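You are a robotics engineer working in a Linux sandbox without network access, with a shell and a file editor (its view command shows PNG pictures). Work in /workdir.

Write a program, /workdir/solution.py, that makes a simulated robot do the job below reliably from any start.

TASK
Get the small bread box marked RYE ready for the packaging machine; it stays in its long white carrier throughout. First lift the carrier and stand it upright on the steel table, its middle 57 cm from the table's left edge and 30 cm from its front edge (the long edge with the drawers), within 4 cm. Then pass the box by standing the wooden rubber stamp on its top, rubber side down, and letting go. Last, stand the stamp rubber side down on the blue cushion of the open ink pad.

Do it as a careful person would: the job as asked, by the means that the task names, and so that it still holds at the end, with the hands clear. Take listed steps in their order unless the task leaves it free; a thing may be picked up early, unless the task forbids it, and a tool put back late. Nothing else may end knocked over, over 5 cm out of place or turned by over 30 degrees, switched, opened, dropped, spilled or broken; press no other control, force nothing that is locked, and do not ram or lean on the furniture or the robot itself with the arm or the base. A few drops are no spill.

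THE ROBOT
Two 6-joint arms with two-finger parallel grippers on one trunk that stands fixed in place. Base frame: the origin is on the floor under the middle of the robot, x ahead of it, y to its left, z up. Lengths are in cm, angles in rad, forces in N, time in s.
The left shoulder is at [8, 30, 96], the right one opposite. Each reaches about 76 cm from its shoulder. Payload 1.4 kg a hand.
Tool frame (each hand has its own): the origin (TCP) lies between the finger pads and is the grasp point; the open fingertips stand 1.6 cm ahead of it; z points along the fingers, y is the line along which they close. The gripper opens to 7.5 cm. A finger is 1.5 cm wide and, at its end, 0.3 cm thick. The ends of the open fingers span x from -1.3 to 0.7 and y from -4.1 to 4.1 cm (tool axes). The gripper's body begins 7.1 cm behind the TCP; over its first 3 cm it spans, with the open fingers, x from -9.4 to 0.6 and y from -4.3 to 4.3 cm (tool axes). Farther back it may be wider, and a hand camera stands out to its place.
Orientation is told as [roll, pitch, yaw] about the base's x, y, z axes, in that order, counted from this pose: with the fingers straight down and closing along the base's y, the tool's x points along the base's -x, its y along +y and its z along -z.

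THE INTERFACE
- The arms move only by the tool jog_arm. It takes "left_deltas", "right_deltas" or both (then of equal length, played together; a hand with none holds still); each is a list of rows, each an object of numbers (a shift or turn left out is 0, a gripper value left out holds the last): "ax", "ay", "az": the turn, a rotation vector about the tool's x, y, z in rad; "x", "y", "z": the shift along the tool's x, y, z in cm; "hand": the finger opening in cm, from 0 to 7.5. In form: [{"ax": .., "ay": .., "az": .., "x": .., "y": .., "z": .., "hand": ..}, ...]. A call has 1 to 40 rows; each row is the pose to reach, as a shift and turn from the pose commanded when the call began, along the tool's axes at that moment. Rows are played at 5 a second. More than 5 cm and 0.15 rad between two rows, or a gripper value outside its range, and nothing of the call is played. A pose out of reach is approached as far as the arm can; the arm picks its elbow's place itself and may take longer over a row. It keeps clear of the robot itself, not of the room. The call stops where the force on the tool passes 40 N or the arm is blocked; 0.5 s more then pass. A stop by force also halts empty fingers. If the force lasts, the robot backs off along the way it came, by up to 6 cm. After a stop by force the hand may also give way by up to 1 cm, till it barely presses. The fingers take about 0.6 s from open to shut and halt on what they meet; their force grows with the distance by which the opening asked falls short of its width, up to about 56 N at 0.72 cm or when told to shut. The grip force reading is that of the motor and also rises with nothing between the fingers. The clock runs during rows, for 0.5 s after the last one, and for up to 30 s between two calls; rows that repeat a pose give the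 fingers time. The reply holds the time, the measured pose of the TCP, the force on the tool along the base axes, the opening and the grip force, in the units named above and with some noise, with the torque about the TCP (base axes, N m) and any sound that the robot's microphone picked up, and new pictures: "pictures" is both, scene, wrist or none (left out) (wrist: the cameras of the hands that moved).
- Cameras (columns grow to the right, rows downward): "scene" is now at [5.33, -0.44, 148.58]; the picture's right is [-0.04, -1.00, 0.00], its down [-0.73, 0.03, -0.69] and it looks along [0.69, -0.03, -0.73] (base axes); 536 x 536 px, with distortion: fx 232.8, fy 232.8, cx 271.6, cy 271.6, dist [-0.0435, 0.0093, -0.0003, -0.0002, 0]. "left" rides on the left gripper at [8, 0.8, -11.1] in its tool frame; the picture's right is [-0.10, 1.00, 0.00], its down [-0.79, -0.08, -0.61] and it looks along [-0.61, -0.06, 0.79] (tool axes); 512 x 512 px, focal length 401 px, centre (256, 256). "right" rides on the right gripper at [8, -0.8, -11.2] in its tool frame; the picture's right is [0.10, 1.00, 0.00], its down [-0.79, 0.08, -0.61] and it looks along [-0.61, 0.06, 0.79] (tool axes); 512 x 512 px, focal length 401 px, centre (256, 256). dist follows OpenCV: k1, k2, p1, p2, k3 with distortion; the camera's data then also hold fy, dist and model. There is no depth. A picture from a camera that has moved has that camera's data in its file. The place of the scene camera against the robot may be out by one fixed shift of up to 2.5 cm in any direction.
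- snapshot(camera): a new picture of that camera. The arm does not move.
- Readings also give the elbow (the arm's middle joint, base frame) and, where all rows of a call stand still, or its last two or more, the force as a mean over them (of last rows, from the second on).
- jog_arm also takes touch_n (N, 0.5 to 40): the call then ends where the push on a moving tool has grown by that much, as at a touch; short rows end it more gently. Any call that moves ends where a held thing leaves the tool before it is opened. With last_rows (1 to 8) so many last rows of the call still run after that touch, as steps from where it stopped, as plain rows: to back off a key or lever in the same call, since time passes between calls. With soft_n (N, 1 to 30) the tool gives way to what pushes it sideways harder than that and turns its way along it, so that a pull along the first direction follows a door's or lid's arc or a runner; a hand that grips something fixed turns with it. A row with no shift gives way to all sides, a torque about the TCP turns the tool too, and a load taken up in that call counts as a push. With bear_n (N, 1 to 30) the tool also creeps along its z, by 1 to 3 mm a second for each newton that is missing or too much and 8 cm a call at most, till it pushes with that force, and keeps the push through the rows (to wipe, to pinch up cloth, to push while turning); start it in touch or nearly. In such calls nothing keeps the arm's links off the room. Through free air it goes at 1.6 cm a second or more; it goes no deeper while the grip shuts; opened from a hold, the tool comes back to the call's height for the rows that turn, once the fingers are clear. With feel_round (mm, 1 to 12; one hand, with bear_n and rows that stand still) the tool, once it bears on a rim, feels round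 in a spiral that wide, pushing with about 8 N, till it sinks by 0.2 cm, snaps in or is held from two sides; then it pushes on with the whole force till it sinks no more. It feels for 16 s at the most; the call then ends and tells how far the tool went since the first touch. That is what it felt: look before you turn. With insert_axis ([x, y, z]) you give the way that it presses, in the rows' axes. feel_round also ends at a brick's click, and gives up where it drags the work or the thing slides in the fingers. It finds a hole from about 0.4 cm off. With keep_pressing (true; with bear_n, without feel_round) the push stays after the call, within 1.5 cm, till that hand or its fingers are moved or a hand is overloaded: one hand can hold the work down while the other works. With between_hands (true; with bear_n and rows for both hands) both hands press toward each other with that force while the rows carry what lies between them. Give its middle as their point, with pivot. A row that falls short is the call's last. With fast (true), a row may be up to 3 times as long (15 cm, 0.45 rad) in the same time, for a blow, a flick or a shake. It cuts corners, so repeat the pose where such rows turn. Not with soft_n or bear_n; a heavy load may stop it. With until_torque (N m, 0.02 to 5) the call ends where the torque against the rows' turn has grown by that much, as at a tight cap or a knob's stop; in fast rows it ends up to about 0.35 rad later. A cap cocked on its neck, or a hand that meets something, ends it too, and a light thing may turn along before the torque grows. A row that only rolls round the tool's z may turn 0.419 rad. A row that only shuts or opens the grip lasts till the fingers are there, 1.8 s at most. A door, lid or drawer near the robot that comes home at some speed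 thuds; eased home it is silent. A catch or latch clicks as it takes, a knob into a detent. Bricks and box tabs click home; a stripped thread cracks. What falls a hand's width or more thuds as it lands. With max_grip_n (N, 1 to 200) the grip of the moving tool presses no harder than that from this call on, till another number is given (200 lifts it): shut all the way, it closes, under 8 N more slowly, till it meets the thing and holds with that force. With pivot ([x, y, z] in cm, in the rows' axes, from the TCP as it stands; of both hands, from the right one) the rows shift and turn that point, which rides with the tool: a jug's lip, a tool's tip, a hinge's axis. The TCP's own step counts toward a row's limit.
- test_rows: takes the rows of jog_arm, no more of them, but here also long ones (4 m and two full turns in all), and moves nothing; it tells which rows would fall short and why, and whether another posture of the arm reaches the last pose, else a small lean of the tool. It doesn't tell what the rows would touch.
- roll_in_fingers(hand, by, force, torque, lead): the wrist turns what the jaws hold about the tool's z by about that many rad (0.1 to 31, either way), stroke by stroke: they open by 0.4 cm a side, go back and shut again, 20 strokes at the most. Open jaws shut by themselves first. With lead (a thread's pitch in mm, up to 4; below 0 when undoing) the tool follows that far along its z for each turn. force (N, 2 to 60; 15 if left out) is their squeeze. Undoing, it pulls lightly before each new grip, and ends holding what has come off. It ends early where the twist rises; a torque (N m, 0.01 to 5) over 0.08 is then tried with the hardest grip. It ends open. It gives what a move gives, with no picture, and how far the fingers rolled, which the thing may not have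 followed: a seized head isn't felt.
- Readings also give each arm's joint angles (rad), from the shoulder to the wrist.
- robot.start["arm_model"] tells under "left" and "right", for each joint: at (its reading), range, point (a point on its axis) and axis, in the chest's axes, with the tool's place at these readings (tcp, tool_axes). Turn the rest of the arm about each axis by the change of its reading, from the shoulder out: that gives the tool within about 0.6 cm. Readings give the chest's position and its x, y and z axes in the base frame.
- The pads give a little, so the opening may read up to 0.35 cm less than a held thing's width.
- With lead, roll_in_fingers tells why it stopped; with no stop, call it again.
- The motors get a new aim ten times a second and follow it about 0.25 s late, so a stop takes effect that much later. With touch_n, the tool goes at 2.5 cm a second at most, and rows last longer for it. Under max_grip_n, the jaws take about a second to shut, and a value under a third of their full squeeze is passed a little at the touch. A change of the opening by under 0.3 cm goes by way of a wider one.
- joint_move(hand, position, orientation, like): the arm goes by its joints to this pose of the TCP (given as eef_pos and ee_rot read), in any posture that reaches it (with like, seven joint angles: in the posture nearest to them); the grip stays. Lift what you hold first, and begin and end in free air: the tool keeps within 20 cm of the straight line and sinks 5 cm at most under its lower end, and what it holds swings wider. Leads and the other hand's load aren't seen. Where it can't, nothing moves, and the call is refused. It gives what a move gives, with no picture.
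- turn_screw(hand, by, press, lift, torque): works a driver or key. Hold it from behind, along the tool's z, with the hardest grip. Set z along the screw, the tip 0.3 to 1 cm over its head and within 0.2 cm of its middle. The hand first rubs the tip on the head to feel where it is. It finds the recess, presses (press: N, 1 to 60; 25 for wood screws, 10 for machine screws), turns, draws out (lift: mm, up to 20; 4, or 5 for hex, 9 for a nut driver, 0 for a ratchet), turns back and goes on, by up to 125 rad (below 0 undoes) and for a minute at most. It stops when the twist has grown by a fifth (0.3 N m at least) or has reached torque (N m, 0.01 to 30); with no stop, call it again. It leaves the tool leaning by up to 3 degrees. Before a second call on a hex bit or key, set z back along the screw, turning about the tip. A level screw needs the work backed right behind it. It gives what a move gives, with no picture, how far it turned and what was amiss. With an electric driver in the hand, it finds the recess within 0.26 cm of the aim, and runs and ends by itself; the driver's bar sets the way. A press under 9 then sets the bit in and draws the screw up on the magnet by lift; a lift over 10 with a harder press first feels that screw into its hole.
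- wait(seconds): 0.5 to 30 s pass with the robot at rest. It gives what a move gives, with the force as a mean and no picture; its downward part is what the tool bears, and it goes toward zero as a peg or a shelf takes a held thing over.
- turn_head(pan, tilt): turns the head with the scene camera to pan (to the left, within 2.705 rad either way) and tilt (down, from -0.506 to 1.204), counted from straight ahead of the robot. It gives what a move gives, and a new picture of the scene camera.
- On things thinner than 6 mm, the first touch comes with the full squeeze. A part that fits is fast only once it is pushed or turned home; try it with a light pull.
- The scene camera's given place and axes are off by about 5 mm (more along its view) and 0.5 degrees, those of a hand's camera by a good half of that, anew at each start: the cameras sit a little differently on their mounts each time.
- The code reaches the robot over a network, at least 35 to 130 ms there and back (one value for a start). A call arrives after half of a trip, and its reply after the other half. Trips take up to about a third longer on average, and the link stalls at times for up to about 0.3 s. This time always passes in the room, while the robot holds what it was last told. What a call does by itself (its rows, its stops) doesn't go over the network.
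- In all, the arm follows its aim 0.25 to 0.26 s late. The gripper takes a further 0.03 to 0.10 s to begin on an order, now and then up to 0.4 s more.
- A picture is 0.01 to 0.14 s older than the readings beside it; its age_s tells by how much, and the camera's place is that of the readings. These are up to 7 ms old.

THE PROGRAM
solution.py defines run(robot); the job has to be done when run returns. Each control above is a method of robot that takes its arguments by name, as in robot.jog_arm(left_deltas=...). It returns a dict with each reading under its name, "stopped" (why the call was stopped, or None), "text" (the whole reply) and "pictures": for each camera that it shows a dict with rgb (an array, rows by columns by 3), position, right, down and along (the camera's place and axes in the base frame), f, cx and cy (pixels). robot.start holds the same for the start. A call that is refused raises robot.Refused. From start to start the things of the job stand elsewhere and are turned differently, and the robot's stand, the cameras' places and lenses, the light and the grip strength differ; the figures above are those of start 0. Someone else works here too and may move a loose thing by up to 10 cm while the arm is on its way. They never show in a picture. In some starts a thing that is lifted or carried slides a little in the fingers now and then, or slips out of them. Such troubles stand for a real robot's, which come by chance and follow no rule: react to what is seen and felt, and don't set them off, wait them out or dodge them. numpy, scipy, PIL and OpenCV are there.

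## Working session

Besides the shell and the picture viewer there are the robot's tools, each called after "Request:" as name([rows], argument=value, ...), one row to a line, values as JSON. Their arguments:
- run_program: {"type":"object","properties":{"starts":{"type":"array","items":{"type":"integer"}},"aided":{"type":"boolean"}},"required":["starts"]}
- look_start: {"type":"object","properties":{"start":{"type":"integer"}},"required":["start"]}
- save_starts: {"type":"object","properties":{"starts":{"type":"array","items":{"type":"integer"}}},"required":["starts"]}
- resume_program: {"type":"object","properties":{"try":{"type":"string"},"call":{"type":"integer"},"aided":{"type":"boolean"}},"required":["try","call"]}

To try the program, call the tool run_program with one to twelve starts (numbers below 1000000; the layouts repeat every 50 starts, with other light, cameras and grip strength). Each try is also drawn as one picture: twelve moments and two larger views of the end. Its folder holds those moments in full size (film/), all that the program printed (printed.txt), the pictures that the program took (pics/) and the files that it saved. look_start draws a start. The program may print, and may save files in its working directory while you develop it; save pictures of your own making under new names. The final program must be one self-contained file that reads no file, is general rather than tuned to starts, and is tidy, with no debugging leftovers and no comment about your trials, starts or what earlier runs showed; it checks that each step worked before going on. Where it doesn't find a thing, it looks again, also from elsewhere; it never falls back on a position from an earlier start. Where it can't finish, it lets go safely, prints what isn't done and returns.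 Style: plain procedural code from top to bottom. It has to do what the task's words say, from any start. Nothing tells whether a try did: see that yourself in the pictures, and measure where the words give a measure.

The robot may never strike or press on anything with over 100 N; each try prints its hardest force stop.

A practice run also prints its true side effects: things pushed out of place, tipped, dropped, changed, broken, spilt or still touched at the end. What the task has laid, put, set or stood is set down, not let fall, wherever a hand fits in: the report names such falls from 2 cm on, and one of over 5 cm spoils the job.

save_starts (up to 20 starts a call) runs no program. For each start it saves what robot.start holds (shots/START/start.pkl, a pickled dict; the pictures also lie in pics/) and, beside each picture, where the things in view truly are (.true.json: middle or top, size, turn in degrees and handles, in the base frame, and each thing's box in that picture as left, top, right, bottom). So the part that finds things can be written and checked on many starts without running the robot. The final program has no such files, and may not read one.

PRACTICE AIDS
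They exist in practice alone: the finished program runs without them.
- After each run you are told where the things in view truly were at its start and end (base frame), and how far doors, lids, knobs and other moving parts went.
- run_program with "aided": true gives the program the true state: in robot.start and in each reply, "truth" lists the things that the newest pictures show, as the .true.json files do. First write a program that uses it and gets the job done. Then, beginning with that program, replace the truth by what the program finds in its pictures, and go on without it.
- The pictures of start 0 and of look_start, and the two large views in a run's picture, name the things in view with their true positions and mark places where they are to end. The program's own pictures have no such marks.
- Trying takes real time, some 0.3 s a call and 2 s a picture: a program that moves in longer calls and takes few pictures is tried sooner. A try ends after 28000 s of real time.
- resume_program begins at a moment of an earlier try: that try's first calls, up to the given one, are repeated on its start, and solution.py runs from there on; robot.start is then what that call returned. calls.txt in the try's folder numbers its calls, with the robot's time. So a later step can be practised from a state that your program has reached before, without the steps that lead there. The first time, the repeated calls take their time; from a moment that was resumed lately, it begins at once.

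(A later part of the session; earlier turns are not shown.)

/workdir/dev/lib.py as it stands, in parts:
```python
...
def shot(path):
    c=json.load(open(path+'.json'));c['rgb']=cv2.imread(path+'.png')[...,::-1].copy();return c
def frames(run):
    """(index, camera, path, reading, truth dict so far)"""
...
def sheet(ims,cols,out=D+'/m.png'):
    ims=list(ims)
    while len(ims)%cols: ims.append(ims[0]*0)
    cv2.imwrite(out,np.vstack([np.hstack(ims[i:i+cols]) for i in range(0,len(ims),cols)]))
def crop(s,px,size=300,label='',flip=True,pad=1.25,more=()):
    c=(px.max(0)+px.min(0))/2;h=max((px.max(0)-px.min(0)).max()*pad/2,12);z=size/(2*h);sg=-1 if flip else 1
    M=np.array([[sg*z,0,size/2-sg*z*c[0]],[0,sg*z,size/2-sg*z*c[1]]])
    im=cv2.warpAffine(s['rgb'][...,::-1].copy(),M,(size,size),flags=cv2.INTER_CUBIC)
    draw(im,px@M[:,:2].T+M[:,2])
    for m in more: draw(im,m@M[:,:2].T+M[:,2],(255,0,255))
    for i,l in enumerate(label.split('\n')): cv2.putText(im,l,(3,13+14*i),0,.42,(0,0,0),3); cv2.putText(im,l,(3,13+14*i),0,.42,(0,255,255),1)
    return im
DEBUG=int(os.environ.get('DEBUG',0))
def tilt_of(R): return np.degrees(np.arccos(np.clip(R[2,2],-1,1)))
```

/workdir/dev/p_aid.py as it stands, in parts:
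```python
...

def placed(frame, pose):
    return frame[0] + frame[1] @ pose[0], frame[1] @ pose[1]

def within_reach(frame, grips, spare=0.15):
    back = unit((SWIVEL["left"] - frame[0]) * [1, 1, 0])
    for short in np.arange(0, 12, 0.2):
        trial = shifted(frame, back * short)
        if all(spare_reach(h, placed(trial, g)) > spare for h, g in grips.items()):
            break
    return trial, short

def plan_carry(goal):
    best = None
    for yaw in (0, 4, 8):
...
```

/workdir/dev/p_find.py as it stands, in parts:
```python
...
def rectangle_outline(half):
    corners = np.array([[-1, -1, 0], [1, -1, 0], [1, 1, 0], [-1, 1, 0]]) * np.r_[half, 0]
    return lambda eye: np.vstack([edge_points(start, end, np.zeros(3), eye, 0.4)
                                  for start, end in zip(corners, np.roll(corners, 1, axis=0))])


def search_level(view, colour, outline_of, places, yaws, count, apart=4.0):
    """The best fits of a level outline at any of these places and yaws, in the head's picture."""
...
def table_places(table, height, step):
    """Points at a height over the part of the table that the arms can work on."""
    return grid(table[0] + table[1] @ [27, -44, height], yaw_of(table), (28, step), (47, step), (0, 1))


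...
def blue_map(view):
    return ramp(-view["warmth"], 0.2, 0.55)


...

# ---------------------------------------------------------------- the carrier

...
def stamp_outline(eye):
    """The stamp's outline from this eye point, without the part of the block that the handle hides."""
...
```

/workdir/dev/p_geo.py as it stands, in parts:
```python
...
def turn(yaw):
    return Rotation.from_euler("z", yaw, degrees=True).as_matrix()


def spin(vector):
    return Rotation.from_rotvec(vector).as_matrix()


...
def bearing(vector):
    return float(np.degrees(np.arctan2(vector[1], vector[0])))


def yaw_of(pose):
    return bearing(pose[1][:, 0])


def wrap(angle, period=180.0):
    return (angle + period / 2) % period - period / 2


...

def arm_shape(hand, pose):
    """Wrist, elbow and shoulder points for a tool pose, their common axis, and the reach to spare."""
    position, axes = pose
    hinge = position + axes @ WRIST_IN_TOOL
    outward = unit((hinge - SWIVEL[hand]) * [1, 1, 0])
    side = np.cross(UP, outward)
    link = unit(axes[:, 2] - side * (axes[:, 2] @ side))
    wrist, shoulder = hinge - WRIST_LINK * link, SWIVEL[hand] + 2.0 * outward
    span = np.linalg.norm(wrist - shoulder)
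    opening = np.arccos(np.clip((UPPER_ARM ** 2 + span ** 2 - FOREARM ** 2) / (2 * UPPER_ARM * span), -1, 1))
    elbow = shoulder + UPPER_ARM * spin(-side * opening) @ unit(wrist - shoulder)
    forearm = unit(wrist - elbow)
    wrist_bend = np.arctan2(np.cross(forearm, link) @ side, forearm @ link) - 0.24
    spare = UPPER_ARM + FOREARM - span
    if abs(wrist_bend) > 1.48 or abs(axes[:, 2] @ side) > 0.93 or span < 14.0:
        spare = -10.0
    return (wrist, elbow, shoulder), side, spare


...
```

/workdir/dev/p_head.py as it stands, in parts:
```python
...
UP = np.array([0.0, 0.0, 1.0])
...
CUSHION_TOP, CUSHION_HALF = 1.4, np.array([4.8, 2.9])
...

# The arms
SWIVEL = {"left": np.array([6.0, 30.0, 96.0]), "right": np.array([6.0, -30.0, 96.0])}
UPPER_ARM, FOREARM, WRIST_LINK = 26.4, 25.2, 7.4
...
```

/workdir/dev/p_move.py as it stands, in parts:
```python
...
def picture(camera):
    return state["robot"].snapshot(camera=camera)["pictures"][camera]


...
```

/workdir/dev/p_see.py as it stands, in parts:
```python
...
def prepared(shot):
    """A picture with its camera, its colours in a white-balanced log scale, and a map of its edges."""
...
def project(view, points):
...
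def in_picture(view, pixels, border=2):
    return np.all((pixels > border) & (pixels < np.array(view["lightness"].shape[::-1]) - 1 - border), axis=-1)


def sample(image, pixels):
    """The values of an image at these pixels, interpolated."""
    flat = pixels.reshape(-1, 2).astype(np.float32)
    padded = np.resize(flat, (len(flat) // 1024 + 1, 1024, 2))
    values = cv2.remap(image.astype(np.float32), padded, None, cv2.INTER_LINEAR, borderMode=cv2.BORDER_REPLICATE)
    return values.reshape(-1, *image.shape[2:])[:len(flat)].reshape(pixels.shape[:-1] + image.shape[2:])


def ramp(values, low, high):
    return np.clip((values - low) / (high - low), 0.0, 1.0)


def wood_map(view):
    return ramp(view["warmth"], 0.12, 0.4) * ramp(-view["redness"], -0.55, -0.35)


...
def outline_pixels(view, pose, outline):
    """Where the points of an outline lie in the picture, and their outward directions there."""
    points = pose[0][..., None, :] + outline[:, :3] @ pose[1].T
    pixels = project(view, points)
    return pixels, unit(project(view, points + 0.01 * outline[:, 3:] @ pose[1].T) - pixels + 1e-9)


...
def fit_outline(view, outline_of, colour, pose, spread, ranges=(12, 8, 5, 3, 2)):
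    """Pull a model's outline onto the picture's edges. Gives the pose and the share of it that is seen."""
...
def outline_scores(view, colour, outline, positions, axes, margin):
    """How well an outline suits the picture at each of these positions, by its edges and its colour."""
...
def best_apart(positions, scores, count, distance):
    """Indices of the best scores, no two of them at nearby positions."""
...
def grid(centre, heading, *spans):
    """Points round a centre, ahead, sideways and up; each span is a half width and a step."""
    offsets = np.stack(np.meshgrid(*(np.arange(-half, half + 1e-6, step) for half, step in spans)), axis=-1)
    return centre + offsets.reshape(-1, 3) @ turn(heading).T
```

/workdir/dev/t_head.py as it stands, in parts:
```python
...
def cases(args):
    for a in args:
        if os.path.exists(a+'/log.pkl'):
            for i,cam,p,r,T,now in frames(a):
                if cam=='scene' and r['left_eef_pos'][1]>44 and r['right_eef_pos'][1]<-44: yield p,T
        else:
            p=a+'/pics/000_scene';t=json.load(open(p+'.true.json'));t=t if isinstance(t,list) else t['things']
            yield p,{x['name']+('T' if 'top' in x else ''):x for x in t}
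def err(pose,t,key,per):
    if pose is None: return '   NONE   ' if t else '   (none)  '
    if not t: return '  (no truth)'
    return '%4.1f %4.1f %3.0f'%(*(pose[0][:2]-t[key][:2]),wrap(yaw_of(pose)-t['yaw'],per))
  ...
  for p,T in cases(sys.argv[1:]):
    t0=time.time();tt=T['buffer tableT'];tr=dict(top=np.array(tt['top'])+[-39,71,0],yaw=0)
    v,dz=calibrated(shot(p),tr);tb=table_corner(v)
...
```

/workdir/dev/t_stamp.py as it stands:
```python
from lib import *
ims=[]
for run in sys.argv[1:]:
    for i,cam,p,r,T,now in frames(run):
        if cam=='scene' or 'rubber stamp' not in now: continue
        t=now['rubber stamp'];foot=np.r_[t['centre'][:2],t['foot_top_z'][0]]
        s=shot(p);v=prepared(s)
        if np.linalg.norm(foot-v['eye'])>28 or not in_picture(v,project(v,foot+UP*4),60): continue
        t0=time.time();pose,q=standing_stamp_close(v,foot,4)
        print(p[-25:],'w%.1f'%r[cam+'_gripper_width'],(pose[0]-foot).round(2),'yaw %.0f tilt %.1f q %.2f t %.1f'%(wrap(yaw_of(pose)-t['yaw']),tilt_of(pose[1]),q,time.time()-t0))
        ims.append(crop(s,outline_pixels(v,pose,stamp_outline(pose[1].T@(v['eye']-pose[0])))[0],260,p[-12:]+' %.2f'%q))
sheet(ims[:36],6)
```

```bash
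cd /workdir/dev; python3 - <<'E'
s=open('p_find.py').read()
i=s.index("# ---------------------------------------------------------------- the carrier")
s=s[:i]+'''def cushion_close(view, guess):
    """The pose of the cushion's top in a hand's picture, or None."""
    blue, outline_of = blue_map(view), rectangle_outline(CUSHION_HALF)
    places = grid(guess[0], bearing(guess[0] - view["eye"]), (5, 1.0), (5, 0.3), (3.3, 0.22))
    places = places[sample(cv2.dilate(blue, np.ones((5, 41))), project(view, places)) > 0.5]
    if not len(places):
        return None
    fits = []
    for yaw, roll in itertools.product((-6, 0, 6), (-4, 0, 4)):
        axes = spin(np.radians(roll) * view["axes"][2]) @ guess[1] @ turn(yaw)
        scores = outline_scores(view, blue, outline_of(axes.T @ (view["eye"] - guess[0])), places, axes, 4)
        fits.append(fit_outline(view, outline_of, blue, (places[scores.argmax()], axes), [3, 3, 2, 3, 3, 4]))
    pose, quality = max(fits, key=lambda fit: fit[1])
    if DEBUG: print('   cushion close', np.round([f[1] for f in fits], 2))
    return pose if quality > 0.35 else None


'''+s[i:]
s+='''

def resting_outline(rest):
    """The outline of the stamp as it rests in this way, in a level frame on the table."""
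    def outline_of(eye):
        outline = stamp_outline(rest[1].T @ (eye - rest[0]))
        return np.hstack([rest[0] + outline[:, :3] @ rest[1].T, outline[:, 3:] @ rest[1].T])
    return outline_of


def stamp_from_afar(view, table):
    """The likeliest poses of the stamp on the table, standing or lying, in the head's picture."""
    wood = wood_map(view)
    slim = cv2.morphologyEx(wood, cv2.MORPH_TOPHAT, np.ones((17, 17)))
    places = table_places(table, 0.0, 1.0)
    scores = sample(cv2.GaussianBlur(slim * ramp(view["warmth"], 0.3, 0.7), (0, 0), 3), project(view, places + 2 * UP))
    fits = []
    for seed in best_apart(places, scores, 3, 8.0):
        if scores[seed] < 0.2:
            break
        for rest, span in RESTS:
            nearby = grid(places[seed], 0, (4.5, 0.45), (4.5, 0.45), (0, 1))
            pose, quality = search_level(view, wood, resting_outline(rest), nearby, np.arange(0, span, 12), 1)[0]
            outline = resting_outline(rest)(pose[1].T @ (view["eye"] - pose[0]))
            pixels, normals = outline_pixels(view, pose, outline)
            apart = (sample(wood, pixels - 1.5 * normals) - sample(wood, pixels + 2.5 * normals)).mean()
            fits.append((placed(pose, rest), quality * apart))
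    if DEBUG: print('   stamp', [(f[0][0].round().tolist(), round(float(f[1]), 2)) for f in fits])
    return [pose for pose, merit in sorted(fits, key=lambda fit: -fit[1]) if merit > 0.2]
'''
open('p_find.py','w').write(s)
s=open('p_geo.py').read()
s=s.replace('''def arm_shape(''','''def placed(frame, pose):
    return frame[0] + frame[1] @ pose[0], frame[1] @ pose[1]


def relative(frame, pose):
    return frame[1].T @ (pose[0] - frame[0]), frame[1].T @ pose[1]


def tilt_of(pose):
    return float(np.degrees(np.arccos(np.clip(pose[1][2, 2], -1, 1))))


def arm_shape(''')
open('p_geo.py','w').write(s)
s=open('p_head.py').read()
s=s.replace('''
# The arms''','''STANDING = np.zeros(3), np.eye(3)
ON_ITS_SIDE = np.array([-3.0, 0.0, 1.6]), np.array([[0.0, 0.0, 1.0], [1.0, 0.0, 0.0], [0.0, 1.0, 0.0]])
ON_ITS_END = np.array([-2.4, 0.0, 3.4]), Rotation.from_euler("y", 107, degrees=True).as_matrix()
RESTS = ((STANDING, 180), (ON_ITS_SIDE, 360), (ON_ITS_END, 360))

# The arms''')
open('p_head.py','w').write(s)
s=open('lib.py').read()
s=s.replace("def tilt_of(R): return np.degrees(np.arccos(np.clip(R[2,2],-1,1)))\n","")
open('lib.py','w').write(s)
E
sed -i 's/tilt_of(pose\[1\])/tilt_of(pose)/' t_stamp.py
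cat > t_sfar.py <<'E'
from t_head import *
for p,T in cases(sys.argv[1:]):
    t=T.get('rubber stamp')
    if not t or t['foot_top_z'][0]>87: continue
    tt=T['buffer tableT'];tb=(np.array(tt['top'])+[-39,71,0],np.eye(3));v=prepared(shot(p));t0=time.time()
    f=stamp_from_afar(v,tb)
    print(p[8:].replace('/pics/',' ')[:-6].ljust(15),t['tilt'],'|',' | '.join(err(x,t,'centre',180)+' t%.0f'%tilt_of(x) for x in f[:3]),'%.1fs'%(time.time()-t0))
E
cat > t_cush.py <<'E'
from lib import *
ims=[]
for run in sys.argv[1:]:
    for i,cam,p,r,T,now in frames(run):
        if cam=='scene' or 'ink padT' not in T: continue
        t=T['ink padT'];g=(np.array(t['top']),turn(t['yaw']))
        s=shot(p);v=prepared(s)
        if np.linalg.norm(g[0]-v['eye'])>34 or not in_picture(v,project(v,g[0]),20) or (g[0]-v['eye'])@v['axes'][2]<5: continue
        t0=time.time();pose=cushion_close(v,g)
        if pose is None: print(p[-25:],'NONE'); pose=g
        else: print(p[-25:],'w%.1f'%r[cam+'_gripper_width'],(pose[0]-g[0]).round(2),'yaw %.0f tilt %.1f t %.1f'%(wrap(yaw_of(pose)-t['yaw']),tilt_of(pose),time.time()-t0))
        ims.append(crop(s,outline_pixels(v,pose,rectangle_outline(CUSHION_HALF)(pose[1].T@(v['eye']-pose[0])))[0],300,p[-25:]))
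sheet(ims[:30],5)
E
DEBUG=1 python3 t_sfar.py ../shots/{1,7} | cut -c1-250; python3 t_sfar.py ../runs/008_start3 ../shots/{0..29}; DEBUG=1 python3 t_cush.py ../runs/008_start3 ../runs/008_start4 | paste - - | cut -c1-200
```

```text
   stamp [([102.0, -49.0, 86.0], 0.17), ([93.0, -51.0, 88.0], 0.18), ([103.0, -50.0, 89.0], 0.18), ([102.0, -49.0, 86.0], 0.18), ([105.0, -49.0, 88.0], 0.16), ([103.0, -50.0, 89.0], 0.18), ([91.0, -48.0, 86.0], 0.23), ([89.0, -49.0, 88.0], 0.08), ([9
/1 000          0 | 35.8 -68.1 -45 t0 2.2s
   stamp [([42.0, 21.0, 86.0], 0.64), ([46.0, 22.0, 88.0], 0.17), ([45.0, 23.0, 89.0], 0.36), ([76.0, -49.0, 86.0], 0.2), ([76.0, -51.0, 88.0], 0.12), ([79.0, -50.0, 89.0], 0.1), ([74.0, 24.0, 86.0], 0.14), ([77.0, 24.0, 88.0], 0.1), ([73.0, 23.0, 89
/7 000          0 |  1.7  0.6   1 t0 |  4.8  2.1  15 t107 2.4s
008_start3 005  0 |  1.4  0.3  -4 t0 | -0.6 -1.0  23 t90 | 35.2 -70.8  44 t0 2.4s
008_start3 027  0 |  1.4  0.3  -4 t0 | -0.5 -1.0  23 t90 |  3.9  2.4 -59 t107 2.5s
008_start3 069  0 |  1.5  0.1   0 t0 | -0.4 -0.2  12 t90 | 27.2 -53.8  57 t0 2.4s
/0 000          0 |  2.2  0.0  -4 t0 |  5.6  1.2 -14 t107 | 29.2 -69.1 -79 t0 2.4s
/1 000          0 | 35.8 -68.1 -45 t0 2.4s
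/2 000          0 |  1.0  0.1   3 t0 | -1.4 -0.7   7 t107 | 48.1 -61.8 -39 t0 2.5s
/3 000          0 | 43.9  0.5 -85 t0 | 48.3  1.8 -88 t107 | 35.5 -70.9  46 t0 2.4s
/4 000          0 | 44.9 -71.1 -87 t0 | 40.9 19.3 -29 t0 | 40.2 19.6 -89 t107 2.5s
/5 000          0 |  1.2  0.4   5 t0 |  4.7  1.6  38 t107 | 43.5 -76.6  -7 t0 2.5s
/6 000          0 | 43.4 -71.9  54 t0 | 43.1 -71.7  53 t0 2.5s
/7 000          0 |  1.7  0.6   1 t0 |  4.8  2.1  15 t107 2.5s
/8 000          0 |  1.6  0.6  -0 t0 |  4.1  2.6  -7 t107 | 35.6 -72.4 -86 t0 2.4s
/9 000          0 |  0.8  0.7   3 t0 | -1.4 -0.6   3 t107 2.4s
/10 000         0 |  1.4  0.6  10 t0 |  4.5  2.8  38 t107 | 51.5 11.5  36 t107 2.5s
/11 000         0 |  1.0  1.0   1 t0 |  3.9  2.4   7 t107 |  5.7  0.9  79 t90 2.5s
/12 000         0 | 35.7 -80.5 -36 t0 | 38.4 -82.1 -40 t107 | 36.2 15.7 -21 t90 2.4s
/13 000         0 |  1.2  0.8   5 t0 | 33.3  1.7  39 t0 |  4.4  1.8  45 t107 2.6s
/14 000         0 |  1.8 -0.2   5 t0 |  5.4  0.5  30 t107 | 42.7 -61.6  -1 t0 2.5s
/15 000         0 |  2.5s
/16 000         0 |  0.6  0.7  -3 t0 | -1.8 -0.2  25 t90 | 35.7 -59.5  60 t0 2.5s
/17 000         0 | 33.2 -78.1  60 t0 | 37.7 13.8 -51 t0 | 36.8 13.9  65 t107 2.3s
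/18 000         0 |  0.1  0.8  -5 t90 |  1.4  1.7  -2 t0 2.3s
/19 000         0 |  1.9  0.9  -1 t0 |  0.2  0.1 -11 t90 | 45.3 -68.4  29 t0 2.6s
/20 000         0 | 30.3 -65.9 -85 t0 | 38.6 -65.1 -81 t0 2.5s
/21 000         0 |  0.2  0.8   0 t0 | -1.2 -0.4  -8 t90 | 33.4 -66.3  10 t0 2.4s
/22 000         0 |  0.2  0.3   5 t0 | 39.8 14.7  32 t107 |  2.1  0.2  11 t107 2.5s
/23 000         0 |  1.6  1.4   2 t0 | -0.9 -0.0   3 t107 |  3.8  5.0 -69 t90 2.6s
/25 000         0 |  0.2 -0.6  -3 t0 |  3.3  0.9 -19 t107 |  2.3  2.4  90 t90 2.4s
/26 000         0 |  0.6  0.1  -2 t0 | 36.6 -60.5  71 t0 | -2.0 -0.9  35 t90 2.3s
/27 000         0 | 30.9 -64.3 -80 t0 2.2s
/28 000         0 |  0.0  0.2  -3 t0 | 29.1 -69.1  68 t0 2.2s
/29 000         0 |  0.6 -0.1   2 t0 |  3.8  1.5   8 t107 | 34.1 -60.6 -46 t0 2.3s
   cushion close [0.58 0.62 0.71 0.59 0.63 0.61 0.59 0.61 0.61]	/008_start3/pics/077_left w3.0 [11.61 -2.99 -0.78] yaw -14 tilt 2.9 t 0.9
   cushion close [0.72 0.49 0.79 0.9  0.72 0.64 0.64 0.71 0.72]	/008_start3/pics/081_left w3.0 [-0.2   0.16  0.08] yaw -2 tilt 1.6 t 1.2
   cushion close [0.78 0.55 0.78 0.68 0.79 0.74 0.68 0.68 0.69]	/008_start3/pics/084_left w7.5 [-0.14 -0.09  0.25] yaw 1 tilt 1.6 t 1.2
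   cushion close [0.93 0.83 0.76 0.83 0.82 0.82 0.83 0.83 0.82]	/008_start3/pics/085_left w7.5 [-0.47 -0.04  0.1 ] yaw -2 tilt 1.7 t 1.0
   cushion close [0.68 0.61 0.58 0.68 0.62 0.56 0.68 0.6  0.58]	/008_start4/pics/108_left w2.9 [ 1.4  -2.47  0.15] yaw -9 tilt 7.2 t 0.8
   cushion close [0.66 0.68 0.64 0.68 0.67 0.67 0.52 0.66 0.66]	/008_start4/pics/112_left w2.9 [ 3.04 -0.33  1.28] yaw -3 tilt 2.3 t 1.3
   cushion close [0.69 0.62 0.6  0.69 0.65 0.65 0.59 0.65 0.75]	/008_start4/pics/115_left w7.5 [-0.57  0.34  1.88] yaw 0 tilt 2.6 t 1.2
   cushion close [0.77 0.78 0.7  0.73 0.77 0.77 0.69 0.72 0.76]	/008_start4/pics/116_left w7.5 [-1.1   1.08  2.37] yaw -0 tilt 2.4 t 0.9
```

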